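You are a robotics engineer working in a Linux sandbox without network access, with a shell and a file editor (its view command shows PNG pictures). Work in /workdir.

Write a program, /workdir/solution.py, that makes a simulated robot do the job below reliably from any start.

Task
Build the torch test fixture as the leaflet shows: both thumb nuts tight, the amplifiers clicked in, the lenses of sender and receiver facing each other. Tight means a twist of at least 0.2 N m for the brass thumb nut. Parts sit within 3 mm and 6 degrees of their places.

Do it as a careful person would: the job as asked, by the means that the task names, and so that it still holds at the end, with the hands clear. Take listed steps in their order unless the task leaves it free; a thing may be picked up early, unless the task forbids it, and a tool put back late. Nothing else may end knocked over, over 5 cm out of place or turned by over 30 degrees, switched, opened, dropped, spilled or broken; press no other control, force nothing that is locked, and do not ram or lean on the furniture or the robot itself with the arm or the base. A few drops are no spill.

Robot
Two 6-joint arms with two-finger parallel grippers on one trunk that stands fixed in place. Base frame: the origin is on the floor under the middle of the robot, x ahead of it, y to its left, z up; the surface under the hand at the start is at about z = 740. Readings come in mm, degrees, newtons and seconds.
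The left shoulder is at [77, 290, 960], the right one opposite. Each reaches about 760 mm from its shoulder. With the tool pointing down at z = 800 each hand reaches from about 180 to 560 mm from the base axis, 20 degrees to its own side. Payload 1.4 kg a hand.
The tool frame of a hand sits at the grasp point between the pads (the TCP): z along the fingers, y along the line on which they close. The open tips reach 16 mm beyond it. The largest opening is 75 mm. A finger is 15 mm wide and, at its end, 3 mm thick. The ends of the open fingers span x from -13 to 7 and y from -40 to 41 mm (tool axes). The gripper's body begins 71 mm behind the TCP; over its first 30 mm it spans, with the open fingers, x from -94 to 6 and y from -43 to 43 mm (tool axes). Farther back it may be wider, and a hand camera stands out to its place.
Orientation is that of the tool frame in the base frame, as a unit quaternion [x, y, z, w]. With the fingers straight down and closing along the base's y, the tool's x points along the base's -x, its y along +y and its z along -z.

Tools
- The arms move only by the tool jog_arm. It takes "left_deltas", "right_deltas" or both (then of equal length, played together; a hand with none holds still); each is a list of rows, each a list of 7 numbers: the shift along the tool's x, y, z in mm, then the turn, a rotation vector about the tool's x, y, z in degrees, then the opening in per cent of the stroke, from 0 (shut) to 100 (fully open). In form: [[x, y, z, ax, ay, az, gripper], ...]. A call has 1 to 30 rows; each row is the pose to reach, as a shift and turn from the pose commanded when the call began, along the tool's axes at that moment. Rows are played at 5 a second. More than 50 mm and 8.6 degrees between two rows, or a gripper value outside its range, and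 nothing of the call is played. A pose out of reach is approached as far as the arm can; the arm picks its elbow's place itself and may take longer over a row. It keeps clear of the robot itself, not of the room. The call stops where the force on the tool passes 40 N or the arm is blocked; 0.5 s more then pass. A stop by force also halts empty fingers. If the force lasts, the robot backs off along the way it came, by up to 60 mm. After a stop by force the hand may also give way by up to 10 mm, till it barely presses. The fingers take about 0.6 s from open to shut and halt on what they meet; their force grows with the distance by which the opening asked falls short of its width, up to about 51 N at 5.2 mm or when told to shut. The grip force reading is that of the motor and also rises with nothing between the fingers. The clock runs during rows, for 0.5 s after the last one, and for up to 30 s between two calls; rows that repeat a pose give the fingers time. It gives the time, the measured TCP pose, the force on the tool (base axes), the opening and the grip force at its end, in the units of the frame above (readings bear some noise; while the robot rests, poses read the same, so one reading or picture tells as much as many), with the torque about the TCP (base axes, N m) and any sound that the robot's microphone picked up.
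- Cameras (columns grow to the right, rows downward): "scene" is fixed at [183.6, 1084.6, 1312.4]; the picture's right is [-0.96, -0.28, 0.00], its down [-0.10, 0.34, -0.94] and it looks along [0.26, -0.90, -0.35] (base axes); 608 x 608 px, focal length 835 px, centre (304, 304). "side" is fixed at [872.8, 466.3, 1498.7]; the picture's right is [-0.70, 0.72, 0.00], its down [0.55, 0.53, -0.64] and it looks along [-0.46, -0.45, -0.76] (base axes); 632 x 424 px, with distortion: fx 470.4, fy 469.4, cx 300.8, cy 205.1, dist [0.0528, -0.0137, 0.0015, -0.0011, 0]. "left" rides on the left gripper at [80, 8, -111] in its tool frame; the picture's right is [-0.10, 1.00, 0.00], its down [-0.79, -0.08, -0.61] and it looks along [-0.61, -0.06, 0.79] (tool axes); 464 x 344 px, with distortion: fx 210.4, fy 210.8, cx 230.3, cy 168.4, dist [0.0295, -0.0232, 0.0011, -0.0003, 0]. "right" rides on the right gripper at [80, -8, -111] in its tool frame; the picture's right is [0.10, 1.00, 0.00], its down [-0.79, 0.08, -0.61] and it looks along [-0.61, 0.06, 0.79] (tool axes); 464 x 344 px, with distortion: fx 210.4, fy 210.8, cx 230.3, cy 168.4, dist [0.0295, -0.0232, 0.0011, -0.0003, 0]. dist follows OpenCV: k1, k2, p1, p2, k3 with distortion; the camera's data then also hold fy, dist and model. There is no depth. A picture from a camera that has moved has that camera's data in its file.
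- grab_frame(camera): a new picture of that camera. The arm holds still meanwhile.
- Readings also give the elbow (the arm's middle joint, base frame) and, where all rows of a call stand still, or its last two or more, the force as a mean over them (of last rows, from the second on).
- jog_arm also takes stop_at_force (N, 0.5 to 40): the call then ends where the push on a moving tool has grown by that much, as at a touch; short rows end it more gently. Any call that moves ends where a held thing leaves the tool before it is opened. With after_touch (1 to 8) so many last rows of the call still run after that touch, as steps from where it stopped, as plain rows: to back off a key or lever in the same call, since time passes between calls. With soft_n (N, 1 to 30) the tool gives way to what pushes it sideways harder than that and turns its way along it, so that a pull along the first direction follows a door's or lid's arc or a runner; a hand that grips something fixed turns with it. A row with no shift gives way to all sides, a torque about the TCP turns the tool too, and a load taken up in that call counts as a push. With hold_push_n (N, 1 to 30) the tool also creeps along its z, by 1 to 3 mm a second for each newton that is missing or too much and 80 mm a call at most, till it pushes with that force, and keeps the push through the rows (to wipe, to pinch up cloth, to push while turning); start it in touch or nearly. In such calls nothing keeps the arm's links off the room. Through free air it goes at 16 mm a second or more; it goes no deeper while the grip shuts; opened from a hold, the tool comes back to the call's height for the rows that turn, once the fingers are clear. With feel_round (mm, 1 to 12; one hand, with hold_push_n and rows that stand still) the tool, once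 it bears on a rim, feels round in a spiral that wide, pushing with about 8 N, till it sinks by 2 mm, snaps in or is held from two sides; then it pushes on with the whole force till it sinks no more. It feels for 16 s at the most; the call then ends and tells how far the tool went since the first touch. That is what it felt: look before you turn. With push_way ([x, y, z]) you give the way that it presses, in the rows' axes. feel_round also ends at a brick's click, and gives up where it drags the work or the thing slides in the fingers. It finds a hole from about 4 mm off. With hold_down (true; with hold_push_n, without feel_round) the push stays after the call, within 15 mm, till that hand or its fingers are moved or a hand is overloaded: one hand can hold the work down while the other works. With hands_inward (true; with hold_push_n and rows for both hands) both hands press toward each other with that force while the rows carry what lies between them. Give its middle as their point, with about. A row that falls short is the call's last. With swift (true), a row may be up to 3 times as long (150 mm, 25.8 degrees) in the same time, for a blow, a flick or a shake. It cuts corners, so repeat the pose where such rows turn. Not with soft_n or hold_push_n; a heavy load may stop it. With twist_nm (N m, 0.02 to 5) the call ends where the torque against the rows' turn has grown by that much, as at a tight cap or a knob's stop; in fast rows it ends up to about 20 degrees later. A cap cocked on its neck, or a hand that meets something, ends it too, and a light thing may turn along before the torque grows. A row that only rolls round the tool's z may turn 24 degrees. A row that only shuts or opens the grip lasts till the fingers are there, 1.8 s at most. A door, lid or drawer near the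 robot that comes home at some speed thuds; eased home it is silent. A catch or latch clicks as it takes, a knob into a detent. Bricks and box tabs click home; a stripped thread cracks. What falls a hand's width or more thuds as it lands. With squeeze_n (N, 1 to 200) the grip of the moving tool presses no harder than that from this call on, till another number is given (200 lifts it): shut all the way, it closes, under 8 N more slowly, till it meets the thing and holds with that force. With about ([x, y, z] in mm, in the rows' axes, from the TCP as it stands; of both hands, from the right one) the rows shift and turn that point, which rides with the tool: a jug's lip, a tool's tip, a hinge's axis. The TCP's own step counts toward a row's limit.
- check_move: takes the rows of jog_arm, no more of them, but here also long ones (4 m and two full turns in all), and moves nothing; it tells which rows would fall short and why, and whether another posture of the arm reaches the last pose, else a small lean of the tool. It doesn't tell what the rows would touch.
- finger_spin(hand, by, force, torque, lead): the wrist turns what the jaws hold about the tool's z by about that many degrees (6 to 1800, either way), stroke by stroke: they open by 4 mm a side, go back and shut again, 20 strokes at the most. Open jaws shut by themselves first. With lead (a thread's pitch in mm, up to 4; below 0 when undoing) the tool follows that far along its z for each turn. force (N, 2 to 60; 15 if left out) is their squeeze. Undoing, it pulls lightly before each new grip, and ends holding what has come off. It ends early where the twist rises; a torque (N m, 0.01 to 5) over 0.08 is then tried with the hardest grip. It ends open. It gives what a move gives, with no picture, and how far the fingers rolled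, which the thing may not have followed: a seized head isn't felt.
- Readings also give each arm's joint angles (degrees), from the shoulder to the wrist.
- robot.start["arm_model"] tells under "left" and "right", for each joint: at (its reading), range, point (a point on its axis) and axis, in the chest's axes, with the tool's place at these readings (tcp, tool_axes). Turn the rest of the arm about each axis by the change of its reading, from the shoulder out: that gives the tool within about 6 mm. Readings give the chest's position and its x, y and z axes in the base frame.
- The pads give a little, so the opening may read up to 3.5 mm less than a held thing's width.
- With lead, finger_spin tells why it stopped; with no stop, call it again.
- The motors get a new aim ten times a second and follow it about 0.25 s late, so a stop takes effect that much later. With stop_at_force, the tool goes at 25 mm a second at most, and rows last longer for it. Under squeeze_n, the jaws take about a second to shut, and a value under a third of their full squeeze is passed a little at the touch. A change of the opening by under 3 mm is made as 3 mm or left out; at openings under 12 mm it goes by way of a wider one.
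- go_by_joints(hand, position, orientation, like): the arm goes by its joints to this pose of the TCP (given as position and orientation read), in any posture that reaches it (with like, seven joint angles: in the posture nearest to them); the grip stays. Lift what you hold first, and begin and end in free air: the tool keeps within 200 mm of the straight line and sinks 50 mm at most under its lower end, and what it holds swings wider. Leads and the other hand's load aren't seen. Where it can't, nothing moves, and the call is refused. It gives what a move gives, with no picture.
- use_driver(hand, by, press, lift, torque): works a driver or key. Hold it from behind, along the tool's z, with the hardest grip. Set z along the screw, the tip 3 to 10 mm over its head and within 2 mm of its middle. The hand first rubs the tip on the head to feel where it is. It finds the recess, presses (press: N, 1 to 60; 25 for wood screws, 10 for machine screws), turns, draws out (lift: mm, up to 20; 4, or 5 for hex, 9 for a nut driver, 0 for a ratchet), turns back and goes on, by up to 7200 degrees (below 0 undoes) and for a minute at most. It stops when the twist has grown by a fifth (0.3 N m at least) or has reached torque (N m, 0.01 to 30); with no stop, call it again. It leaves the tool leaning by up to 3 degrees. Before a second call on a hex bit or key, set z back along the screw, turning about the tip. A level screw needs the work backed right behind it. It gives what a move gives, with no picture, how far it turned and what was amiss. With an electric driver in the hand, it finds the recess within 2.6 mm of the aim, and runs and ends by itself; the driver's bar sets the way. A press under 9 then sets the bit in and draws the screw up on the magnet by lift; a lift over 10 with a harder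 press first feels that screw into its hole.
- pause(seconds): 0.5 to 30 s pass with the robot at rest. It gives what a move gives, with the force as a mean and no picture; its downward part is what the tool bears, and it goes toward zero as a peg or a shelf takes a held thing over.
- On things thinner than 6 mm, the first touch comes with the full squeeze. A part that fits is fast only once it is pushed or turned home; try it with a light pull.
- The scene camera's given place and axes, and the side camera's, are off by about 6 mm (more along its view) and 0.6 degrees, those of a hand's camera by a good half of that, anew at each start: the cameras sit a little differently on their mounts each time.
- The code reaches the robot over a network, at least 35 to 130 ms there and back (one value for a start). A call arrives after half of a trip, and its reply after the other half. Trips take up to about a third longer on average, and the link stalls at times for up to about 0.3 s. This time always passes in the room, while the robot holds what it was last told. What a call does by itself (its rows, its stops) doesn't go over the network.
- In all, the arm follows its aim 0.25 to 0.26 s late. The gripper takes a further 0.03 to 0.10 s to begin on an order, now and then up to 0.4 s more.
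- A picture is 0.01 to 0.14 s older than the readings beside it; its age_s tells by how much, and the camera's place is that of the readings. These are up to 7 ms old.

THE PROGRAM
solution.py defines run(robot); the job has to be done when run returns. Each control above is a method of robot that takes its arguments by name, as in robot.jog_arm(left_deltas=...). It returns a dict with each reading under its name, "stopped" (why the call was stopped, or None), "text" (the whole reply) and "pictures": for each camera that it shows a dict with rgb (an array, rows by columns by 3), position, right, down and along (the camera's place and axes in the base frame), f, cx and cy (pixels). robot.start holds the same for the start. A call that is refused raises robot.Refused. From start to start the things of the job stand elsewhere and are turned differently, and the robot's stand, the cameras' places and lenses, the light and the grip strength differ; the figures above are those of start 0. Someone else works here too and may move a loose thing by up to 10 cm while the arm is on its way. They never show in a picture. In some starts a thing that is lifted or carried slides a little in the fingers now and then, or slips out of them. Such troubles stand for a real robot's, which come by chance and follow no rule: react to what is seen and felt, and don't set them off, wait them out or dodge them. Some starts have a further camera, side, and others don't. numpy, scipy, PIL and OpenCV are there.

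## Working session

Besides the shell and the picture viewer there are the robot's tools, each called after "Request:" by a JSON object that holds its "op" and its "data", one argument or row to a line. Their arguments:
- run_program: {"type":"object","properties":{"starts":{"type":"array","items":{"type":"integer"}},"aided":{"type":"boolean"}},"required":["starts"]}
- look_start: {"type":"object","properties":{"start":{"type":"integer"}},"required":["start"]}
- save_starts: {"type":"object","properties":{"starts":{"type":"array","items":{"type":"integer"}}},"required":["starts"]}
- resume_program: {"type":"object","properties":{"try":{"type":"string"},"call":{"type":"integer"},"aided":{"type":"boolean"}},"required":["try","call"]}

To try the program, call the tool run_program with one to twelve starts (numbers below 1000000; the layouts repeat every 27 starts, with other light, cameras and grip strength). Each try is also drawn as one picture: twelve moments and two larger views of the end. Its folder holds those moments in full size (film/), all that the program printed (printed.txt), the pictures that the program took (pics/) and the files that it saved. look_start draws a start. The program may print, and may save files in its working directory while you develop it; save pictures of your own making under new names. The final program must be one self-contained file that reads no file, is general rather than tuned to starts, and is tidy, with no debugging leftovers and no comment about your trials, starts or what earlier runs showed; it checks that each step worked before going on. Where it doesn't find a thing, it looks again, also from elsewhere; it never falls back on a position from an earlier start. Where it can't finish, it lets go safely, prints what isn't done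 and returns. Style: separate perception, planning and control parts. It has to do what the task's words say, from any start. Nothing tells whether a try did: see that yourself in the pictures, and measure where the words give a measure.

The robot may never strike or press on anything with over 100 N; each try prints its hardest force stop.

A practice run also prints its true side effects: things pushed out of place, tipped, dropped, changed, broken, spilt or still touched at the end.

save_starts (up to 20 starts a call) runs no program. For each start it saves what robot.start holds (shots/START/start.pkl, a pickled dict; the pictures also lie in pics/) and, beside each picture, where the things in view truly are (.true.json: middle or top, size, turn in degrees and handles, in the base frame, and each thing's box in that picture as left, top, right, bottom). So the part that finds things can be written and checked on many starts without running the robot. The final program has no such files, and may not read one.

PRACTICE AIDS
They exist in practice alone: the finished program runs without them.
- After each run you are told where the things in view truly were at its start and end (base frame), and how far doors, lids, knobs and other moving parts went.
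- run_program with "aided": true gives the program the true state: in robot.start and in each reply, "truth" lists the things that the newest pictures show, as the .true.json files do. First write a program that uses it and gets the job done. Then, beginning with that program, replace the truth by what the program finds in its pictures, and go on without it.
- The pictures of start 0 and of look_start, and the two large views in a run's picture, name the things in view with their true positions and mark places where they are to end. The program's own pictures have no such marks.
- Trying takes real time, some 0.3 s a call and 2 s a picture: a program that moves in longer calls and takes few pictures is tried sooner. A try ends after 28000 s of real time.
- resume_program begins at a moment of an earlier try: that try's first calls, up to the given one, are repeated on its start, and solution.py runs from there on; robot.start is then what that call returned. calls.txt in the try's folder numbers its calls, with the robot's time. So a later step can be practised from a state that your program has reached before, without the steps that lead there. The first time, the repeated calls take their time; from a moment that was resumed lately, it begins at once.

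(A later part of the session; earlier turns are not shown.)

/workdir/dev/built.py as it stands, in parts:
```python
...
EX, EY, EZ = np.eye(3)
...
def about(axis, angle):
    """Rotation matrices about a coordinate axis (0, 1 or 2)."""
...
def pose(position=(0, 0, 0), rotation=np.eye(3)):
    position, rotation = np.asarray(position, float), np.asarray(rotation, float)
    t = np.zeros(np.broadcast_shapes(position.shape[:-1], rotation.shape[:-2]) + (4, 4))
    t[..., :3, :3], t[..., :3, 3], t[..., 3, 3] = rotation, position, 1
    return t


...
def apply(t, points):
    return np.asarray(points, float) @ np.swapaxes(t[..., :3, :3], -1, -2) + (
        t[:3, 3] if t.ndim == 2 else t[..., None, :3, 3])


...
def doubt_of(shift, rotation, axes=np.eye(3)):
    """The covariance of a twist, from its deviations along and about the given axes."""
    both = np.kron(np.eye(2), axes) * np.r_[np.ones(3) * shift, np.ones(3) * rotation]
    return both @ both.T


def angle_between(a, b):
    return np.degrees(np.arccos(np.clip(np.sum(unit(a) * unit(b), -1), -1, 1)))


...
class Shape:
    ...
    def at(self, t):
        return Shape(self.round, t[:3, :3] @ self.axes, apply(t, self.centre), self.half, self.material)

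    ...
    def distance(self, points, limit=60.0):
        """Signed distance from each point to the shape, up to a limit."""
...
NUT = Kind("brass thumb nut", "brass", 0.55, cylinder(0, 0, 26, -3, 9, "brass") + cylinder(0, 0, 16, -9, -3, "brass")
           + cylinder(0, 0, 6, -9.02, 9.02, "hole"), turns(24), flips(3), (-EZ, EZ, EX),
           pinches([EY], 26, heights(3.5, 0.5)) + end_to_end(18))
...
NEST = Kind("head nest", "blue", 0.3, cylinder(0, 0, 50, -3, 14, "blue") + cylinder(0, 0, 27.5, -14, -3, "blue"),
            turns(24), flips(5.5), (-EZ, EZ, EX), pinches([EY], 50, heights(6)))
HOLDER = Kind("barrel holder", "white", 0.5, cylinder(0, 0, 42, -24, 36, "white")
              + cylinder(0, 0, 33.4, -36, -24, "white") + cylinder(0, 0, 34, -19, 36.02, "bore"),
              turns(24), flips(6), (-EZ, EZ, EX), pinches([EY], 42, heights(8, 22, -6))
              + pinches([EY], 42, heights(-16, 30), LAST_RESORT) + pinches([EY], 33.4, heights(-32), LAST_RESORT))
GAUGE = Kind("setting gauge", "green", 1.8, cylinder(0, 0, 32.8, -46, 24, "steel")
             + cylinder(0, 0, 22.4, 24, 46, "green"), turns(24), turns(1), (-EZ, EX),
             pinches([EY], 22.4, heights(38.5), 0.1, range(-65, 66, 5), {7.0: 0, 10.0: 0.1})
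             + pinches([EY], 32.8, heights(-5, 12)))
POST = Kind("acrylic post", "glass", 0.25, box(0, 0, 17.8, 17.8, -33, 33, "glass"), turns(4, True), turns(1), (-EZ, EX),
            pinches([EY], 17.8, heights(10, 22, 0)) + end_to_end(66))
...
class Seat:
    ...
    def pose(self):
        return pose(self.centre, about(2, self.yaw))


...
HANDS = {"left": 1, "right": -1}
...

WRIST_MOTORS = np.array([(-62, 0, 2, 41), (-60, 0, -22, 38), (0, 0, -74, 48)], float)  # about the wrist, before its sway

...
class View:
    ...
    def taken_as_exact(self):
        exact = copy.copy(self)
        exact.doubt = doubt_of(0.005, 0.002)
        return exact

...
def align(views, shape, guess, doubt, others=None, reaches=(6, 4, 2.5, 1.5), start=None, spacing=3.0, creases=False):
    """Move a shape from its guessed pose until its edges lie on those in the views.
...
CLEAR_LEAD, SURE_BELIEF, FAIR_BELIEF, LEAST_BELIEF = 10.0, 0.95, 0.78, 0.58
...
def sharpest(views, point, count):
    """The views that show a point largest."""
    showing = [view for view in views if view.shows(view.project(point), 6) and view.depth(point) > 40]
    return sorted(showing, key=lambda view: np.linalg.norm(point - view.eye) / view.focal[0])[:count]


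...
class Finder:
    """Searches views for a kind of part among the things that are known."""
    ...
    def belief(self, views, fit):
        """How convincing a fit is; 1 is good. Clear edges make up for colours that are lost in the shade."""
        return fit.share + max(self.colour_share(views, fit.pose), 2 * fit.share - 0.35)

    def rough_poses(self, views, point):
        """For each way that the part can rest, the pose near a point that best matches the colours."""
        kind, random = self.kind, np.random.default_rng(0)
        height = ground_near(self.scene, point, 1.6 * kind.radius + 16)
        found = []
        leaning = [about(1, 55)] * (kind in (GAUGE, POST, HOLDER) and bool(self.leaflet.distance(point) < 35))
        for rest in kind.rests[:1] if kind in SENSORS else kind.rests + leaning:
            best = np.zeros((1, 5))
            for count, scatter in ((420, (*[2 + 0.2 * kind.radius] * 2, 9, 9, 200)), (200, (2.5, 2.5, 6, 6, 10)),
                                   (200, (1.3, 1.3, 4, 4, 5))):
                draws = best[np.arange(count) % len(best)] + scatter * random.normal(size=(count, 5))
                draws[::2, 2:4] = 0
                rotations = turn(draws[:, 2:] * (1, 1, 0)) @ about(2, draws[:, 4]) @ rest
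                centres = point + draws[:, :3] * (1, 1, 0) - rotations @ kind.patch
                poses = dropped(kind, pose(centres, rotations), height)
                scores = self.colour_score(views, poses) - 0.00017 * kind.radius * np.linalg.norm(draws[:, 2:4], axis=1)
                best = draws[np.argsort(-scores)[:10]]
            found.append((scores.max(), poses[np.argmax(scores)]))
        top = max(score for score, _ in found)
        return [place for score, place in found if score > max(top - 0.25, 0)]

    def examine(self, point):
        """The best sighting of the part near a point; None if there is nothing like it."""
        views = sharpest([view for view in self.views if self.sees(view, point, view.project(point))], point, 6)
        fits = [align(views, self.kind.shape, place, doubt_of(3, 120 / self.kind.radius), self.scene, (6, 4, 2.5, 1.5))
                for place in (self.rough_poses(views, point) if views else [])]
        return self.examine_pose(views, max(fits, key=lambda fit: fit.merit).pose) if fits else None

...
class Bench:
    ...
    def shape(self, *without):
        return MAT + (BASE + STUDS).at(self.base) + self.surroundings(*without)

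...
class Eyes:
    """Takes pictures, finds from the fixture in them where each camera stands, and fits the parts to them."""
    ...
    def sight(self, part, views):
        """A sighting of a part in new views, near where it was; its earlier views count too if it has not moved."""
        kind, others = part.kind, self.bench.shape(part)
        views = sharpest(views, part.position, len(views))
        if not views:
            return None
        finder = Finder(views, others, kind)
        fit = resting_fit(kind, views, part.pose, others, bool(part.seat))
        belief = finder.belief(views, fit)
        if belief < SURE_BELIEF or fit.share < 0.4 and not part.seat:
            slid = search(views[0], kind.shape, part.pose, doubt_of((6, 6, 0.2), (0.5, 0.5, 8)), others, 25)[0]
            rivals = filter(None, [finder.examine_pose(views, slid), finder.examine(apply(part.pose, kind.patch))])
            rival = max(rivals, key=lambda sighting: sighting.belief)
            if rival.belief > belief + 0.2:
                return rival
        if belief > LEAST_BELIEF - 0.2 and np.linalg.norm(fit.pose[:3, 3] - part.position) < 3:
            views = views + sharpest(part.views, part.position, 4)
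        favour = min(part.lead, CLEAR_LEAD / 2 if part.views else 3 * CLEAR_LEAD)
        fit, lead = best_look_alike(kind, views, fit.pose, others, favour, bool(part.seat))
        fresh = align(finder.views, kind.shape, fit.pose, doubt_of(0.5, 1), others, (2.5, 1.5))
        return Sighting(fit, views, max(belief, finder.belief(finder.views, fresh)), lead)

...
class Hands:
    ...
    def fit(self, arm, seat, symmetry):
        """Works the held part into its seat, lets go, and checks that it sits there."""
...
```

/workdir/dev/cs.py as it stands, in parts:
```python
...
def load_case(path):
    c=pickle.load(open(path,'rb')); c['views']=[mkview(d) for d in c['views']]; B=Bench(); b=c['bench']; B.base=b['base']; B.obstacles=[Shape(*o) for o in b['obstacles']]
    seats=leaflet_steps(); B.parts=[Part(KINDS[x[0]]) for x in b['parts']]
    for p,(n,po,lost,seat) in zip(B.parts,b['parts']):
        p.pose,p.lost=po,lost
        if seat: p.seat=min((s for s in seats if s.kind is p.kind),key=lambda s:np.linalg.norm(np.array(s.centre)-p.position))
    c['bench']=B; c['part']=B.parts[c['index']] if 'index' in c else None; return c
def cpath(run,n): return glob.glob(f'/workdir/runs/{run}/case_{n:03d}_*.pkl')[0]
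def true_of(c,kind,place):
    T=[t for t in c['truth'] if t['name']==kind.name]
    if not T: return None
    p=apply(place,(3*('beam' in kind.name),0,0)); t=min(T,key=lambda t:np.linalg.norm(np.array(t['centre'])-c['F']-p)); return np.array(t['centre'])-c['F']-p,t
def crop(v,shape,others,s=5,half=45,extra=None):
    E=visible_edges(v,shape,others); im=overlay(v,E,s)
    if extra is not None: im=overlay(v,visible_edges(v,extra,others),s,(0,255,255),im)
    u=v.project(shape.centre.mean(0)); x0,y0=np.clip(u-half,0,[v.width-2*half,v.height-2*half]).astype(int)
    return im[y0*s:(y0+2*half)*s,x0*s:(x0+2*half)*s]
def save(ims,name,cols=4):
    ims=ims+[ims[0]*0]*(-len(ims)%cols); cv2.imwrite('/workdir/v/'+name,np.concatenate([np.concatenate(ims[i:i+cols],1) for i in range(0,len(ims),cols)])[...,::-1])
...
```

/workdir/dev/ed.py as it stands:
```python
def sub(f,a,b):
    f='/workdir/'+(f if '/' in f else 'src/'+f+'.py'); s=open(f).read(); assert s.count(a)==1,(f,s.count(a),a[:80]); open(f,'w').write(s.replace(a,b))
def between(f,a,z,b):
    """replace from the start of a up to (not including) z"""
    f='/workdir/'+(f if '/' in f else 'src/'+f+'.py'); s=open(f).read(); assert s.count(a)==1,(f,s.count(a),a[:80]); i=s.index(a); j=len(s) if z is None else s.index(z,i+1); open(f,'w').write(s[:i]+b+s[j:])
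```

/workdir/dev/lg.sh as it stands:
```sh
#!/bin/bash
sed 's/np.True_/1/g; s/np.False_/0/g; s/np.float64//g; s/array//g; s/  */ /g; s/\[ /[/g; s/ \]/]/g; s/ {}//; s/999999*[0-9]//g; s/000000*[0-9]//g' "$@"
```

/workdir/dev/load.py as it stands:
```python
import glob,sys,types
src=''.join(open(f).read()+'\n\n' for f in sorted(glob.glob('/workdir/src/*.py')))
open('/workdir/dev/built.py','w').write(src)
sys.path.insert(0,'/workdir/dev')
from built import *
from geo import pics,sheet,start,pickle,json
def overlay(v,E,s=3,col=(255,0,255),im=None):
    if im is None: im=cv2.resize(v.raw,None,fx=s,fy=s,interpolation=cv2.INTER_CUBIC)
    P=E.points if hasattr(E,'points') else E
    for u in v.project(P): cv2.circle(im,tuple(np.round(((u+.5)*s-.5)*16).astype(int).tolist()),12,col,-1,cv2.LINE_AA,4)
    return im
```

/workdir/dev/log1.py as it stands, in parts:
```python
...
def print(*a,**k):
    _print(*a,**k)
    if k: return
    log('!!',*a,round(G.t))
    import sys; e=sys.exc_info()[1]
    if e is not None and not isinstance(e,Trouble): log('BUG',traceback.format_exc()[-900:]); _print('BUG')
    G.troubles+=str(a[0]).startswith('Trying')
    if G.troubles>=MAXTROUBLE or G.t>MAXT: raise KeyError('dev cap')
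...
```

```bash
cd /workdir; dev/lg.sh runs/033_start262/log.txt | grep -B7 -A2 '^!! Try' | cut -c1-200; cat dev/m3.py
```

```text
 post ([-59.4 -339 749] 0.96 99 TRUE[-2.6 -6.1 3.1] t85/90 y9)
SET UP 174 (scene side) | wall 519 cpu 82 rob 114 pic 26/23
== buff [-1.0 -35.0] t 174 call 80 | wall 548 cpu 89 rob 114 pic 26/23
 sight#6 buff Rss b -0.35 sh 0 lead 99 moved [0.0 0.0 0.0] 0 TRUE[-17.7 44.9 -0.0] t0/0 y0
 sight#7 buff R b -0.35 sh 0 lead 99 moved [0.0 0.0 0.0] 0 TRUE[-17.7 44.9 -0.0] t0/0 y0
 sight#8 buff RR b -0.35 sh 0 lead 99 moved [0.0 0.0 0.0] 0 TRUE[-17.7 44.9 -0.0] t0/0 y0
 sight#9 buff RRR b -0.35 sh 0 lead 99 moved [0.0 0.0 0.0] 0 TRUE[-17.7 44.9 -0.0] t0/0 y0
!! Trying again: the buffer is not where it was 217
 recover 217.4
== buff [-1.0 -35.0] t 220 call 97 | wall 606 cpu 99 rob 139 pic 31/29
--
 sight#60 ampl Rss b 1.82 sh 0.72 lead 30 moved [0.6 0.2 -0.4] 1 TRUE[-0.8 -0.2 0.9] t0/0 y-89
 SEATED ampl [0.4 0.1 0.0] 0 TRUE[-0.2 0.0 0.5] t0/0 y-89
== ampl [-41.8 85.0] t 1812 call 846 | wall 3067 cpu 178 rob 2377 pic 155/183
 sight#61 ampl Rss b 1.41 sh 0.54 lead 30 moved [4.0 -0.5 -4.9] 19 TRUE[-1.4 0.3 0.0] t90/90 y77
 sight#62 ampl Rss b 1.44 sh 0.57 lead 68 moved [0.0 0.1 0.0] 0 TRUE[-1.4 0.2 -0.0] t90/90 y77
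 pick right [102 -110 747] cost 9.02 tilt 30 w 40 
 close_in failed right [13.9 -6.8 11.5] q [11.6 78.6 26.9 44.9 11.7 21.0] want [-0.3 -1.4 6.3 -3.6 0.2 -0.1] call 861
!! Trying again: the fingers do not get down to the part 1837
 recover 1837.1
== ampl [-41.8 85.0] t 1839 call 862 | wall 3100 cpu 184 rob 2399 pic 159/189
 sight#63 ampl Rss b 1.4 sh 0.59 lead 94 moved [0.1 -0.0 0.0] 0 TRUE[-1.5 0.2 -0.0] t90/90 y77
 pick right [102 -110 747] cost 9.35 tilt 35 w 40 
 close_in failed right [9.2 0.0 2.7] q [12.1 68.9 50.6 26.2 13.9 20.3] want [0.2 0.6 0.1 0.8 -0.2 -0.0] call 874
!! Trying again: the fingers do not get down to the part 1858
 recover 1857.5
== ampl [-41.8 85.0] t 1859 call 875 | wall 3122 cpu 187 rob 2414 pic 162/192
 sight#64 ampl Rss b 1.18 sh 0.31 lead 29 moved [1.4 3.3 -0.0] 2 TRUE[-1.9 -1.0 0.0] t90/90 y78
 pick right [104 -107 747] cost 9.99 tilt 35 w 40 skew 26
 at grasp [1.0 -2.5 1.3] [-0.3 1.1 -0.3] n 4
!! Trying again: the fingers did not close on the fibre amplifier as they should 1885
 recover 1885.1
== ampl [-41.8 85.0] t 1888 call 888 | wall 3160 cpu 200 rob 2434 pic 164/195
--
 holding 40.7 None
 held#87 1 [-0.1 0.2 0.2 -0.1 -0.2 0.0] TRUE[-1.1 0.1 -0.8] t2/2 y-60
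 carried True to [15.7 67.9 814] tilt 42 over 12.78
 peck 1 trim [-0.2 -0.4 -0.1] 3 down 788.28 end [0.6 -0.3 2.5 -1.2 0.3 -0.3] sag [-0.1 0.1 0.0] c 1148
 sink 0 [-1.2 -0.8 3.5 -1.3 0.1 -0.4] of 12 n 3
 peck 1 trim [0.1 -0.1 0.0] 3 down 788.32 end [0.2 -0.2 2.4 -0.8 -0.4 -0.2] sag [-0.1 0.1 0.0] c 1162
 STOP stopped in row 9 (left hand): the force on the tool passed its limit at 40 N (the readings are from after the stop); the commanded pose is now the mea 2373 call 1165
!! Trying again: stopped in row 9 (left hand): the force on the tool passed its limit at 40 N (the readings are from after the stop); the commanded pose is now the measured one 2373
 recover 2373
== hold [16.0 68.0] t 2376 call 1167 | wall 3764 cpu 241 rob 2947 pic 212/267
from cs import *
import sys
run,a,b=sys.argv[1],int(sys.argv[2]),int(sys.argv[3])
np.set_printoptions(precision=2,suppress=True,linewidth=220)
for m in pickle.load(open(f'/workdir/runs/{run}/moves.pkl','rb')):
    if a<=m['call']<=b and 'q1' in m:
        A=np.array(m['aims'],float); print(m['call'],'/'.join(m['by'][-2:]),len(A),'dq',m['q1']-m['q0'],'aim-q',A[-1]-m['q1'],'goal-q',(m['goal']-m['q1']) if m['by'][-1]=='follow' else '','dp',twist_between(m['tool0'],m['tool1'])[:3].round(1))
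print(m['q1'])
```

```bash
cd /workdir/dev; export OMP_NUM_THREADS=1; cat > w4.py <<'E'
from cs import *
import sys
ims=[]
for n in sys.argv[2:]:
    c=load_case(cpath(sys.argv[1],int(n))); p=c['part']; B=c['bench']
    V=c['views']
    for v in (V+V[:1]*3)[:3]:
        h=30 if v.camera in HANDS else 20
        ims.append(cv2.resize(crop(v,p.kind.shape.at(c['result']),B.shape(p),7,h,p.kind.shape.at(p.pose)),(260,260)))
save(ims,'t9.png',6)
E
python w4.py 033_start260 20 21 23 24 25 26
```

```text
(no output)
```

View /workdir/v/t9.png

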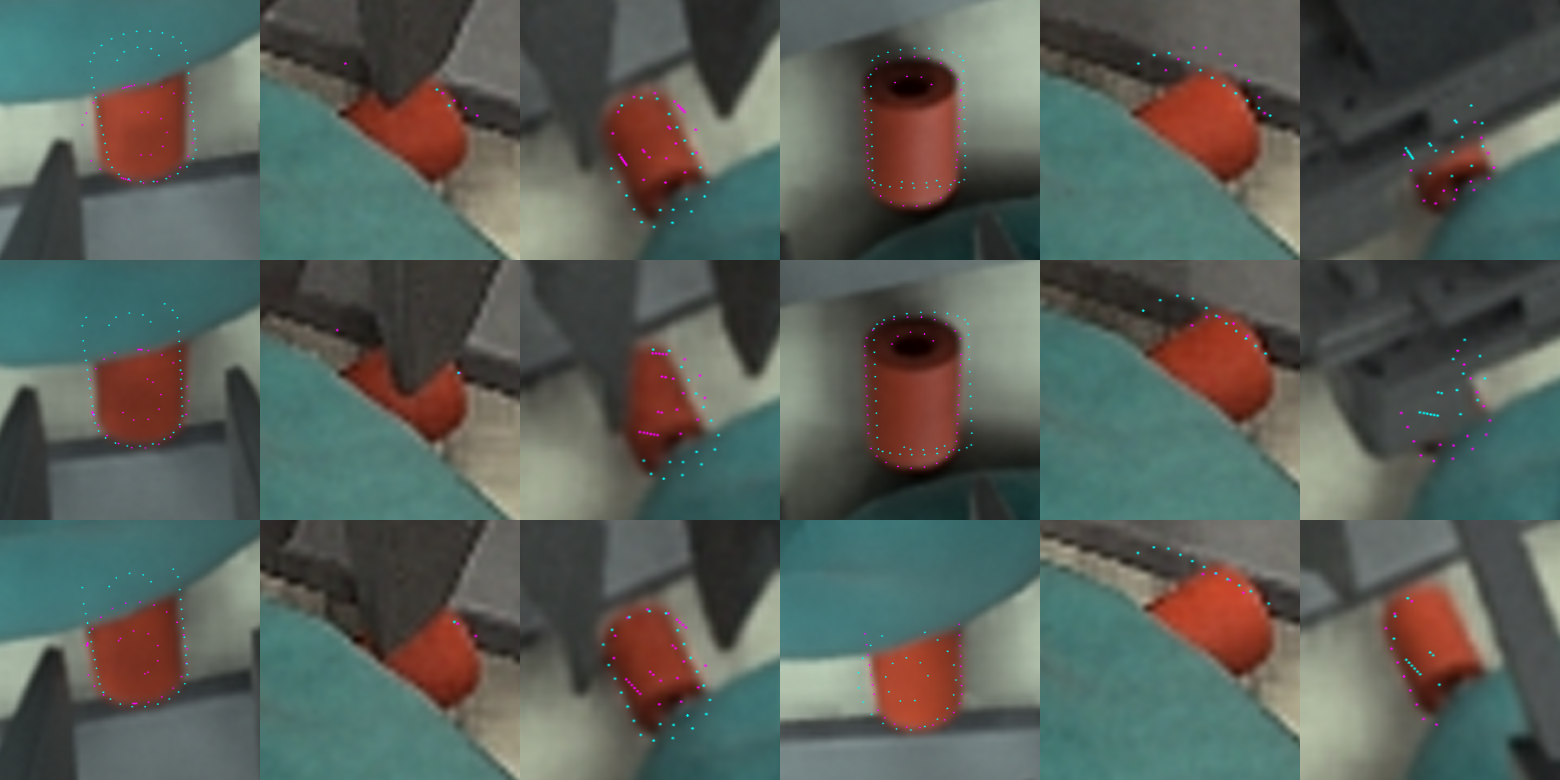

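```bash
cd /workdir/dev; export OMP_NUM_THREADS=1; cat > w5.py <<'E'
from cs import *
import sys,types
def go(run,n,earlier=None,pose_from=None):
    c=load_case(cpath(run,n)); p=c['part']; B=c['bench']; V=c['views']
    if len(V)==3 and V[1].camera not in HANDS: V=[V[0].taken_as_exact()]+V[1:]
    if earlier:
        e=load_case(cpath(run,earlier)); p.views=[e['views'][0].taken_as_exact()]+e['views'][1:]; p.pose=e['result']
    p.lead=99
    s=Eyes.sight(types.SimpleNamespace(bench=B),p,V); d,t=true_of(c,p.kind,s.fit.pose)
    print(run,n,f'b{s.belief:.2f} sh{s.fit.share:.2f} lead{min(s.lead,99):.0f}',d,t['tilt'],round(angle_between(s.fit.pose[:3,2],EZ)))
for n in (54,55,56,57,58,61,63): 
    try: go('033_start255',n)
    except Exception as e: print(n,repr(e)[:60])
for n,e in ((23,21),(25,24),(29,24),(32,30),(34,33),(21,20),(24,23),(30,29)): go('033_start260',n,e)
E
python w5.py; cat > e42.py <<'E'
from ed import *
sub('e_find','''        leaning = [about(1, 55)] * (kind in (GAUGE, POST, HOLDER) and bool(self.leaflet.distance(point) < 35))
''','''        leaning = ([about(1, 55)] * (kind in (GAUGE, POST, HOLDER) and bool(self.leaflet.distance(point) < 35))
                   + [about(1, 48)] * (kind in (NUT, NEST)))  # against the leaflet, or on both of its rims
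''')
sub('f_eyes','''        finder = Finder(views, others, kind)
''','''        finder, all_views = Finder(views, others, kind), views + sharpest(part.views, part.position, 4)
''')
sub('f_eyes','''            if rival.belief > belief + 0.2:
                return rival
''','''            merits = [align(all_views, kind.shape, place, doubt_of(0.5, 1), others, (2.5, 1.5)).merit
                      for place in (part.pose, rival.fit.pose)]
            has_stayed = part.views and np.linalg.norm(rival.fit.pose[:3, 3] - part.position) < 6
            if rival.belief > belief + 0.2 and not (has_stayed and belief > LEAST_BELIEF and merits[0] > merits[1]):
                return rival
''')
sub('f_eyes','''            views = views + sharpest(part.views, part.position, 4)
''','''            views = all_views
''')
sub('c_arm','''WRIST_MOTORS = np.array([(-62, 0, 2, 41), (-60, 0, -22, 38), (0, 0, -74, 48)], float)  # about the wrist, before its sway''','''WRIST_MOTORS = np.array([(-62, 0, 2, 41), (-60, 0, -22, 38), (0, 0, -74, 48)], float)  # balls on the wrist's link''')
E
python e42.py; echo after; python w5.py
```

```text
033_start255 54 b1.00 sh0.21 lead30 [-1.9  0.5  3. ] 48 0
033_start255 55 b0.74 sh0.25 lead37 [-3.5 -1.8  3. ] 48 0
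033_start255 56 b1.05 sh0.38 lead59 [-2.2 -1.2  0.5] 48 10
033_start255 57 b1.15 sh0.31 lead41 [-0.5  1.4  3. ] 48 0
033_start255 58 b1.01 sh0.23 lead39 [-1.3 -0.6  3. ] 48 0
033_start255 61 b1.06 sh0.24 lead12 [ 0.3 -1.9  3. ] 48 0
033_start255 63 b0.98 sh0.20 lead2 [ 4.5 -4.2  0.1] 48 2
033_start260 23 b0.94 sh0.43 lead99 [-0.4 -5.6 -4.1] 90 81
033_start260 25 b1.23 sh0.45 lead99 [ 0.8  0.1 -5.3] 90 45
033_start260 29 b1.20 sh0.38 lead99 [ 0.6  1.3 -5. ] 90 134
033_start260 32 b0.77 sh0.34 lead99 [-0.4 -1.7 -1. ] 90 90
033_start260 34 b1.08 sh0.47 lead99 [ 0.  -1.3 -3.1] 90 23
033_start260 21 b1.31 sh0.55 lead99 [-0.   1.  -3.8] 90 79
033_start260 24 b1.31 sh0.44 lead99 [-0.4 -1.1 -1. ] 90 90
033_start260 30 b1.61 sh0.65 lead99 [-0.6 -0.8 -1.4] 90 79
after
033_start255 54 b1.32 sh0.46 lead15 [ 0.4  0.1 -0.2] 48 44
033_start255 55 b1.35 sh0.48 lead3 [ 1.2  0.1 -1. ] 48 50
033_start255 56 b1.53 sh0.63 lead13 [ 0.3 -0.3 -0. ] 48 48
033_start255 57 b1.15 sh0.31 lead41 [-0.5  1.4  3. ] 48 0
033_start255 58 b1.01 sh0.23 lead39 [-1.3 -0.6  3. ] 48 0
033_start255 61 b1.06 sh0.24 lead12 [ 0.3 -1.9  3. ] 48 0
033_start255 63 b0.98 sh0.20 lead2 [ 4.5 -4.2  0.1] 48 2
033_start260 23 b0.94 sh0.43 lead99 [-0.4 -5.6 -4.1] 90 81
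033_start260 25 b0.80 sh0.34 lead99 [-0.2 -1.7 -1. ] 90 90
033_start260 29 b0.76 sh0.33 lead99 [-0.3 -1.7 -1. ] 90 90
033_start260 32 b0.77 sh0.34 lead99 [-0.4 -1.7 -1. ] 90 90
033_start260 34 b0.86 sh0.37 lead99 [-0.3 -1.1 -1. ] 90 90
033_start260 21 b1.31 sh0.55 lead99 [-0.   1.  -3.8] 90 79
033_start260 24 b1.31 sh0.44 lead99 [-0.4 -1.1 -1. ] 90 90
033_start260 30 b1.61 sh0.65 lead99 [-0.6 -0.8 -1.4] 90 79
```

```bash
cd /workdir/dev; export OMP_NUM_THREADS=1; cat > w6.py <<'E'
from cs import *
import sys,types
for n in (54,57,58,61,63):
    c=load_case(cpath('033_start255',n)); p=c['part']; B=c['bench']; V=c['views']
    if len(V)==3 and V[1].camera not in HANDS: V=[V[0].taken_as_exact()]+V[1:]
    F=Finder(V,B.shape(p),p.kind); pt=apply(p.pose,p.kind.patch)
    print(n,[v.camera for v in V])
    for place in F.rough_poses(V,pt):
        f=align(V,p.kind.shape,place,doubt_of(3,120/p.kind.radius),F.scene,(6,4,2.5,1.5))
        print('  rough',round(angle_between(place[:3,2],EZ)),'->',round(angle_between(f.pose[:3,2],EZ)),f'merit {f.merit:.0f} sh {f.share:.2f} b {F.belief(V,f):.2f}',true_of(c,p.kind,f.pose)[0])
    s=F.examine(pt); print('  ex',round(angle_between(s.fit.pose[:3,2],EZ)),round(s.belief,2),round(s.fit.share,2))
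E
python w6.py;  python w4.py 033_start255 54 57 58 61 62 63; grep -n "def align" -A48 ../src/d_vision.py; grep -n "class Fit" -A22 ../src/d_vision.py
```

```text
54 ['left', 'scene', 'side']
  rough 9 -> 10 merit 8 sh 0.31 b 1.10 [-2.2 -0.6  1.1]
  rough 161 -> 158 merit -2 sh 0.22 b 1.00 [-0.   0.2 -0.8]
  rough 90 -> 88 merit 10 sh 0.34 b 1.08 [-0.1  1.3 -2.1]
  rough 48 -> 43 merit 25 sh 0.47 b 1.33 [ 0.4  0.  -0.2]
  ex 44 1.32 0.46
57 ['left', 'scene', 'side']
  rough 0 -> 7 merit 14 sh 0.39 b 1.22 [-1.4 -0.4  1.3]
  rough 162 -> 170 merit 8 sh 0.32 b 1.15 [-1.1  0.6 -3.7]
  rough 90 -> 87 merit 11 sh 0.35 b 1.18 [ 1.4 -0.5 -1.2]
  rough 48 -> 46 merit 13 sh 0.37 b 1.21 [ 0.3 -1.5  0.7]
  ex 11 1.24 0.42
58 ['right', 'scene', 'side']
  rough 10 -> 13 merit 5 sh 0.28 b 1.10 [-1.   0.1  1. ]
  rough 156 -> 160 merit 3 sh 0.27 b 0.91 [-1.   1.3 -0.4]
  rough 90 -> 90 merit 10 sh 0.34 b 1.13 [ 1.1 -1.4 -1.6]
  rough 48 -> 46 merit 10 sh 0.34 b 1.13 [-1.   1.8  0.1]
  ex 90 1.11 0.32
61 ['right', 'scene', 'side']
  rough 0 -> 2 merit 6 sh 0.31 b 1.15 [ 2.  -0.5  1. ]
  rough 180 -> 176 merit -9 sh 0.13 b 0.83 [-1.5  7.3  3.8]
  rough 90 -> 87 merit 6 sh 0.30 b 1.14 [ 3.9  1.5 -1.6]
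  rough 48 -> 50 merit 28 sh 0.54 b 1.39 [-0.5 -0.5 -0.1]
  ex 0 1.06 0.24
63 ['left', 'scene', 'side']
  rough 0 -> 1 merit -6 sh 0.18 b 0.99 [ 1.6 -0.2  0.8]
  rough 176 -> 172 merit -9 sh 0.14 b 0.94 [ 0.3  1.3 -3.4]
  rough 89 -> 86 merit -6 sh 0.17 b 1.00 [ 5.9 -5.6 -2. ]
  rough 48 -> 46 merit -6 sh 0.19 b 1.02 [ 2.9 -4.3 -0.4]
  ex 134 0.97 0.18
194:def align(views, shape, guess, doubt, others=None, reaches=(6, 4, 2.5, 1.5), start=None, spacing=3.0, creases=False):
195-    """Move a shape from its guessed pose until its edges lie on those in the views.
196-
197-    Each view may be off by its own doubt, so each gets a slack of its own."""
198-    current, trust = guess if start is None else start, np.linalg.inv(doubt)
199-    slack = np.zeros((len(views), 6))
200-    levers = [carry_over(guess[:3, 3] - view.eye) for view in views]
201-    give = [lever @ view.doubt @ lever.T for lever, view in zip(levers, views)]
202-    for reach in reaches:
203-        places = [nudged(current, s) for s in slack]
204-        edges = [visible_edges(view, shape.at(place), others, spacing, creases) for view, place in zip(views, places)]
205-        matched = [match_edges(view, e, reach).moved(inverse(place)) for view, e, place in zip(views, edges, places)]
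206-        for _ in range(2):
207-            terms, seen = [], 0.0
208-            for view, edges, s, g in zip(views, matched, slack, give):
209-                place = nudged(current, s)
210-                matrix, vector, weight = edge_equations(view, edges.moved(place), place[:3, 3], 0.45 + 0.33 * reach)
211-                softened = np.linalg.inv(np.eye(6) + matrix @ g)
212-                terms.append((softened @ matrix, softened @ (vector + matrix @ s)))
213-                seen += weight.sum()
214-            information = sum(matrix for matrix, _ in terms)
215-            step = np.linalg.solve(information + trust,
216-                                   sum(vector for _, vector in terms) - trust @ twist_between(guess, current))
217-            slack = np.array([g @ (vector - matrix @ step) for g, (matrix, vector) in zip(give, terms)])
218-            current = nudged(current, step)
219-    return Fit(current, information, seen, sum(map(len, matched)))
220-
221-
222-def search(view, shape, guess, doubt, others, reach, keep=3):
223-    """A few promising poses to start from, for a shape that may lie up to reach pixels off."""
224-    edges = visible_edges(view, shape.at(guess), others, 7.0)
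225-    if len(edges) < 10:
226-        return [guess]
227-    pixels, normal, gradient = edge_normals(view, edges)
228-    offsets, slope = edge_profiles(view, edges, pixels, normal, reach)
229-    strength = np.clip(peaks_of(slope), 0, 1).astype(np.float32)
230-    jacobian, root = edge_jacobian(edges, gradient, guess[:3, 3]), np.linalg.cholesky(doubt)
231-    random, rows = np.random.default_rng(0), np.arange(len(edges))
232-    best = np.zeros((1, 6))
233-    for scatter, blur, count in ((1.2, 3.0, 3000), (0.3, 1.8, 1200), (0.12, 1.0, 1200)):
234-        smooth = cv2.GaussianBlur(strength, (0, 1), 2 * blur) * 5 * blur
235-        draws = best[np.arange(count) % len(best)] + scatter * random.normal(size=(count, 6))
236-        columns = np.round((draws @ root.T @ jacobian.T - offsets[1]) * 2).astype(int)
237-        inside = (columns >= 0) & (columns < smooth.shape[1])
238-        score = np.sum(np.minimum(smooth, 1)[rows, columns * inside] * inside, 1) - 0.5 * np.sum(draws ** 2, 1)
239-        best = draws[np.argsort(-score)[:24]]
240-    return [nudged(guess, root @ draw) for draw in best[::len(best) // keep]]
241-
242-
178:class Fit:
179-    """A pose found in pictures, what the edges tell about it, and how many of those expected were seen."""
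180-    pose: np.ndarray
181-    information: np.ndarray
182-    seen: float
183-    expected: int
184-
185-    @property
186-    def share(self):
187-        return self.seen / (self.expected + 5)
188-
189-    @property
190-    def merit(self):
191-        return self.seen - 0.25 * self.expected
192-
193-
194-def align(views, shape, guess, doubt, others=None, reaches=(6, 4, 2.5, 1.5), start=None, spacing=3.0, creases=False):
195-    """Move a shape from its guessed pose until its edges lie on those in the views.
196-
197-    Each view may be off by its own doubt, so each gets a slack of its own."""
198-    current, trust = guess if start is None else start, np.linalg.inv(doubt)
199-    slack = np.zeros((len(views), 6))
200-    levers = [carry_over(guess[:3, 3] - view.eye) for view in views]
```

View /workdir/v/t9.png

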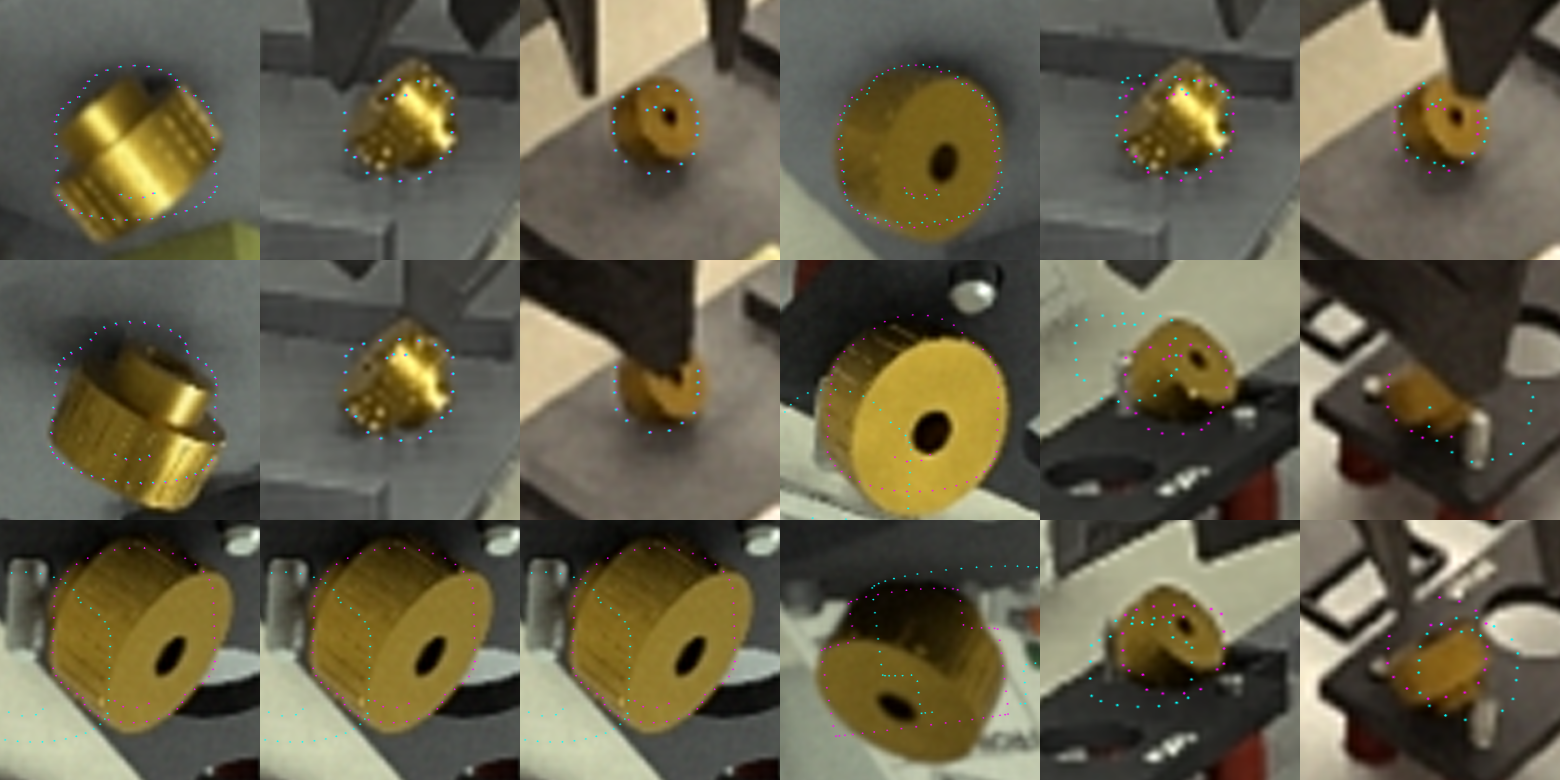

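```bash
cd /workdir/dev; export OMP_NUM_THREADS=1; cat > e43.py <<'E'
from ed import *
sub('e_find','''        fits = [align(views, self.kind.shape, place, doubt_of(3, 120 / self.kind.radius), self.scene, (6, 4, 2.5, 1.5))
                for place in (self.rough_poses(views, point) if views else [])]
''','''        places = self.rough_poses(views, point) if views else []
        if self.kind is NUT:  # its patch of colour is too round to show which way it points
            places += [pose(place[:3, 3], about(2, yaw) @ place[:3, :3])
                       for place in places if abs(place[2, 2]) < 0.85 for yaw in range(45, 360, 45)]
        fits = [align(views, self.kind.shape, place, doubt_of(3, 120 / self.kind.radius), self.scene, (6, 4, 2.5, 1.5))
                for place in places]
''')
E
python e43.py; time python w5.py; time python det.py 2 9 11 12
```

```text
033_start255 54 b1.32 sh0.46 lead15 [ 0.4  0.1 -0.2] 48 44
033_start255 55 b1.35 sh0.48 lead3 [ 1.2  0.1 -1. ] 48 50
033_start255 56 b1.53 sh0.63 lead13 [ 0.3 -0.3 -0. ] 48 48
033_start255 57 b1.71 sh0.69 lead10 [ 0.6 -0.3  0. ] 48 48
033_start255 58 b1.01 sh0.23 lead39 [-1.3 -0.6  3. ] 48 0
033_start255 61 b1.24 sh0.37 lead4 [ 1.5  1.4 -1. ] 48 90
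033_start255 63 b1.13 sh0.28 lead8 [-1.3  0.6 -0.3] 48 50
033_start260 23 b0.94 sh0.43 lead99 [-0.4 -5.6 -4.1] 90 81
033_start260 25 b0.80 sh0.34 lead99 [-0.2 -1.7 -1. ] 90 90
033_start260 29 b0.76 sh0.33 lead99 [-0.3 -1.7 -1. ] 90 90
033_start260 32 b0.77 sh0.34 lead99 [-0.4 -1.7 -1. ] 90 90
033_start260 34 b0.86 sh0.37 lead99 [-0.3 -1.1 -1. ] 90 90
033_start260 21 b1.31 sh0.55 lead99 [-0.   1.  -3.8] 90 79
033_start260 24 b1.31 sh0.44 lead99 [-0.4 -1.1 -1. ] 90 90
033_start260 30 b1.61 sh0.65 lead99 [-0.6 -0.8 -1.4] 90 79
 2 gaug(b0.72 linf) t=52
 9 gaug(b0.86 linf) rece(b0.92 l9) nut(b1.08 l4 T0/180) t=55
11 nest(b1.14 l10 T13/27) gaug(b0.90 linf) send(b1.44 l2 T111/67) t=47
12 post(b0.93 linf) t=47
real	0m17.344s
user	0m15.863s
sys	0m1.240s

real	1m43.430s
user	3m9.680s
sys	0m8.927s
```

```bash
cd /workdir/dev; export OMP_NUM_THREADS=1; cat > w6.py <<'E'
from cs import *
import sys,types
for n in (58,):
    c=load_case(cpath('033_start255',n)); p=c['part']; B=c['bench']; V=c['views']
    V=[V[0].taken_as_exact()]+V[1:]
    F=Finder(V,B.shape(p),p.kind); pt=apply(p.pose,p.kind.patch)
    for p0 in F.rough_poses(V,pt):
      for yaw in range(0,360,45) if abs(p0[2,2])<.85 else [0]:
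        place=pose(p0[:3,3],about(2,yaw)@p0[:3,:3])
        f=align(V,p.kind.shape,place,doubt_of(3,120/p.kind.radius),F.scene,(6,4,2.5,1.5))
        print('  rough',round(angle_between(place[:3,2],EZ)),yaw,'->',round(angle_between(f.pose[:3,2],EZ)),f'merit {f.merit:.0f} sh {f.share:.2f} b {F.belief(V,f):.2f}',true_of(c,p.kind,f.pose)[0])
    s=F.examine(pt); print('  ex',round(angle_between(s.fit.pose[:3,2],EZ)),round(s.belief,2),round(s.fit.share,2))
E
python w6.py; python m3.py 033_start260 503 510 | cut -c1-250;  python m3.py 033_start255 1026 1033 | cut -c1-250
```

```text
  rough 10 0 -> 13 merit 5 sh 0.28 b 1.10 [-1.   0.1  1. ]
  rough 156 0 -> 160 merit 3 sh 0.27 b 0.91 [-1.   1.3 -0.4]
  rough 90 0 -> 90 merit 10 sh 0.34 b 1.13 [ 1.1 -1.4 -1.6]
  rough 90 45 -> 89 merit 3 sh 0.27 b 1.02 [-0.2 -1.  -0.8]
  rough 90 90 -> 91 merit -4 sh 0.20 b 0.86 [ 1.1 -1.2 -0.7]
  rough 90 135 -> 92 merit -2 sh 0.22 b 0.93 [ 0.2 -1.4 -0.4]
  rough 90 180 -> 91 merit 4 sh 0.28 b 1.07 [-1.8 -2.7 -0.8]
  rough 90 225 -> 96 merit 5 sh 0.30 b 0.96 [-1.  -2.2  0.2]
  rough 90 270 -> 90 merit 7 sh 0.31 b 1.04 [ 0.3 -2.3 -0.2]
  rough 90 315 -> 89 merit 3 sh 0.27 b 1.02 [ 0.  -2.1 -1.3]
  rough 48 0 -> 46 merit 10 sh 0.34 b 1.13 [-1.   1.8  0.1]
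  rough 48 45 -> 48 merit 8 sh 0.32 b 1.14 [0.  0.8 0.1]
  rough 48 90 -> 42 merit 5 sh 0.28 b 1.00 [-1.8  0.6  0.1]
  rough 48 135 -> 42 merit 3 sh 0.27 b 1.03 [-1.6  1.   0.4]
  rough 48 180 -> 48 merit 4 sh 0.28 b 1.07 [-2.9 -0.9  0.9]
  rough 48 225 -> 50 merit 5 sh 0.29 b 1.06 [-2.7 -1.8  1.1]
  rough 48 270 -> 38 merit -1 sh 0.22 b 0.99 [-1.3 -0.7  1.6]
  rough 48 315 -> 45 merit 2 sh 0.26 b 1.07 [-0.5 -0.3 -0.5]
  ex 90 1.11 0.32
503 reach/follow 4 dq [-0.15  0.49 -0.7  -0.09 -0.08 -0.09] aim-q [-0.03 -0.36  0.45  0.04 -0.03  0.07] goal-q [-0.03 -0.21  0.7   0.04 -0.03  0.07] dp [ 1.5 -2.2 -0.7]
504 close_in/relax 1 dq [ 0.   -0.28 -0.3   0.1  -0.   -0.01] aim-q [-0.    0.13  0.05 -0.1   0.    0.01] goal-q  dp [ 1.3 -0.7  3.6]
506 stroke/follow 23 dq [  9.92  -4.02   8.4   -6.6   56.86 141.41] aim-q [-0.12 -0.23  0.13 -0.28 -0.19 -1.71] goal-q [ 11.64 -17.89  48.06 -19.94 -23.69  18.46] dp [ 3.2  9.  -2.4]
507 stroke/let_go 4 dq [-0.01  0.1  -0.27  0.11  0.02 -0.01] aim-q [ 0.01 -0.25  0.02 -0.11 -0.02  0.01] goal-q  dp [ 0.6 -0.3  0.6]
508 swing_back/follow 22 dq [-0.14 -0.23  2.5  -4.31 -1.36 -7.09] aim-q [  -9.76    2.66   -6.92    7.67  -55.37 -134.28] goal-q [ 11.79 -17.76  45.84 -15.74 -22.35  25.56] dp [ 2.1  0.2 -9.1]
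510 withdraw/follow 6 dq [ 0.08 -3.81 -0.03  1.78 -0.11 -0.57] aim-q [-0.04  0.48 -0.23 -0.24  0.06  0.18] goal-q [-0.04  0.63  0.02 -0.24  0.06  0.18] dp [ 0.6  0.4 33.6]
[-14.92 -35.23  99.1   81.33   0.21   0.91]
1026 close_in/relax 1 dq [ 0.06  0.07 -0.18  0.05  0.05 -0.01] aim-q [-0.06 -0.22 -0.07 -0.05 -0.05  0.01] goal-q  dp [0.2 0.6 0.3]Traceback (most recent call last):
  File "/workdir/dev/m3.py", line 7, in <module>
    A=np.array(m['aims'],float); print(m['call'],'/'.join(m['by'][-2:]),len(A),'dq',m['q1']-m['q0'],'aim-q',A[-1]-m['q1'],'goal-q',(m['goal']-m['q1']) if m['by'][-1]=='follow' else '','dp',twist_between(m['tool0'],m['tool1'])[:3].round(1))
                                                                                                                                    ~~~~~~~~~^~~~~~~~
TypeError: unsupported operand type(s) for -: 'NoneType' and 'float'
```

```bash
cd /workdir; for r in runs/033_start*; do echo $r; dev/lg.sh $r/log.txt | grep -E "stroke -?[0-9]+ 1 " | cut -c1-90 | sed 's/ stroke//; s/op //' | tr '\n' '|'; echo; done
```

```text
runs/033_start247
 52 1 e0 ([-0.6 -0.7 -2.5] 4) mz -0.09 24.6 z 799 926| 23 1 e0 ([-0.3 -1.1 -1.2] 3) mz -0.09 24.2 z 799 938| 31 1 e0 ([-1.3 1.9 0.5] 3) mz -0.33 24.5 z 799 1235| 8 1 e0 ([-0.4 -1.7 1.6] 2) mz -0.32 24.3 z 799 1242|
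runs/033_start250
 85 1 e0 ([0.5 -1.3 1.3] 1) mz -0.19 24.4 z 799 775| 8 1 e0 ([1.6 -1.8 1.2] 2) mz -0.23 24.4 z 799 784| 40 1 e0 ([2.2 -0.5 2.4] 2) mz -0.17 24.7 z 799 1088| 6 1 e0 ([1.5 -0.5 1.3] 2) mz -0.2 24.2 z 799 1095|
runs/033_start253
 4 1 e0 ([-1.0 1.6 0.5] 2) mz -0.42 24.8 z 799 873| 4 1 e0 ([-1.0 1.6 0.5] 2) mz -0.5 24.4 z 799 890| 86 1 e0 ([-0.5 -0.4 0.4] 3) mz -0.24 24.8 z 799 1313| 3 1 e0 ([-0.5 -0.4 0.4] 3) mz -0.33 24.6 z 799 1338|
runs/033_start255
 100 1 e0 ([-1.5 -0.8 -2.1] 3) mz -0.18 24.6 z 799 842| 16 1 e0 ([2.3 2.5 1.2] 3) mz -0.11 24.3 z 799 854| 91 1 e0 ([0.3 2.5 0.7] 2) mz -0.34 24.3 z 799 2028| 11 1 e0 ([0.3 2.5 0.7] 2) mz -0.24 24.3 z 799 2052| 10 1 e0 ([1.8 2.1 2.7] 4) mz -0.09 24.2 z 799 2062|
runs/033_start256
 97 1 e0 ([-1.8 -2.2 -1.6] 1) mz -0.28 24.5 z 799 834| 23 1 e0 ([-2.3 -0.1 -1.3] 3) mz -0.13 24.3 z 799 846| 85 1 e0 ([-1.2 2.0 0.7] 3) mz -0.18 24.9 z 799 1271| 3 1 e0 ([-1.2 2.0 0.7] 3) mz -0.41 24.9 z 799 1294|
runs/033_start258
 38 1 e0 ([-2.0 -2.7 -1.6] 2) mz -0.24 24.5 z 799 740| 7 1 e0 ([-1.7 -0.6 -1.3] 3) mz -0.39 24.3 z 799 748| 65 1 e0 ([1.2 -2.3 0.9] 1) mz -0.19 24.9 z 799 1114| 2 1 e0 ([-0.8 -1.5 1.9] 2) mz -0.29 24.3 z 799 1122|
runs/033_start259
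 114 1 e0 ([0.3 0.8 2.2] 1) mz -0.24 24.4 z 799 799| 12 1 e0 ([-1.7 -0.5 1.4] 4) mz -0.12 24.9 z 799 814| 101 1 e0 ([-4.9 -0.9 -0.2] 3) mz -0.19 24.6 z 799.1 1196| 95 1 e0 ([-2.4 2.1 1.0] 2) mz -0.2 24.9 z 799 1259| 21 1 e0 ([-2.4 2.1 1.0] 2) mz -0.13 24.4 z 799 1286|
runs/033_start260
 97 1 e0 ([-2.2 1.9 -0.5] 2) mz -0.17 24.9 z 799 1248| 2 1 e0 ([6.2 6.2 9.8] 4) mz -0.35 24 z 799 1260| 27 1 e0 ([-0.6 1.2 0.2] 2) mz -0.25 24.6 z 799 1784| 4 1 e0 ([-0.6 1.2 0.2] 2) mz -0.44 24.4 z 799 1806|
runs/033_start262
 29 1 e0 ([-1.0 0.2 2.1] 1) mz -0.21 24.6 z 799 1190| 3 1 e0 ([-1.0 0.2 2.1] 1) mz -0.33 24.4 z 799 1211| 41 1 e0 ([-1.8 -2.2 0.6] 3) mz -0.35 24.6 z 799 1620| 12 1 e0 ([1.2 1.8 1.9] 3) mz -0.21 24.1 z 799 1629|
runs/033_start264
 51 1 e0 ([-2.0 -0.5 -1.3] 3) mz -0.22 24.8 z 799 823| 5 1 e0 ([-1.7 -1.0 -2.1] 3) mz -0.47 24.8 z 799 832| 5 1 e0 ([0.3 -2.0 1.2] 1) mz -0.42 24.4 z 799 1194| 6 1 e0 ([2.5 -1.7 2.0] 2) mz -0.12 24.1 z 799 1200|
runs/033_start268
 39 1 e0 ([-1.0 -1.4 -3.5] 4) mz -0.26 24.6 z 799 1082| 12 1 e0 ([-0.0 -2.4 -3.0] 4) mz -0.11 24.2 z 799 1093| 121 1 e0 ([2.2 -2.5 0.9] 2) mz -0.14 0 z 799 1401| 4 1 e0 ([1.0 -1.4 0.1] 2) mz -0.29 24.6 z 799 1410|
runs/033_start269
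 36 1 e0 ([2.3 2.2 1.6] 2) mz -0.28 24.2 z 799 904| 9 1 e0 ([1.7 2.2 1.0] 3) mz -0.16 24.2 z 799 913| 68 1 e0 ([0.8 -1.4 2.0] 1) mz -0.28 24.4 z 799 1467| 4 1 e0 ([-4.0 -0.1 0.5] 4) mz -0.35 24.2 z 799 1478|
```

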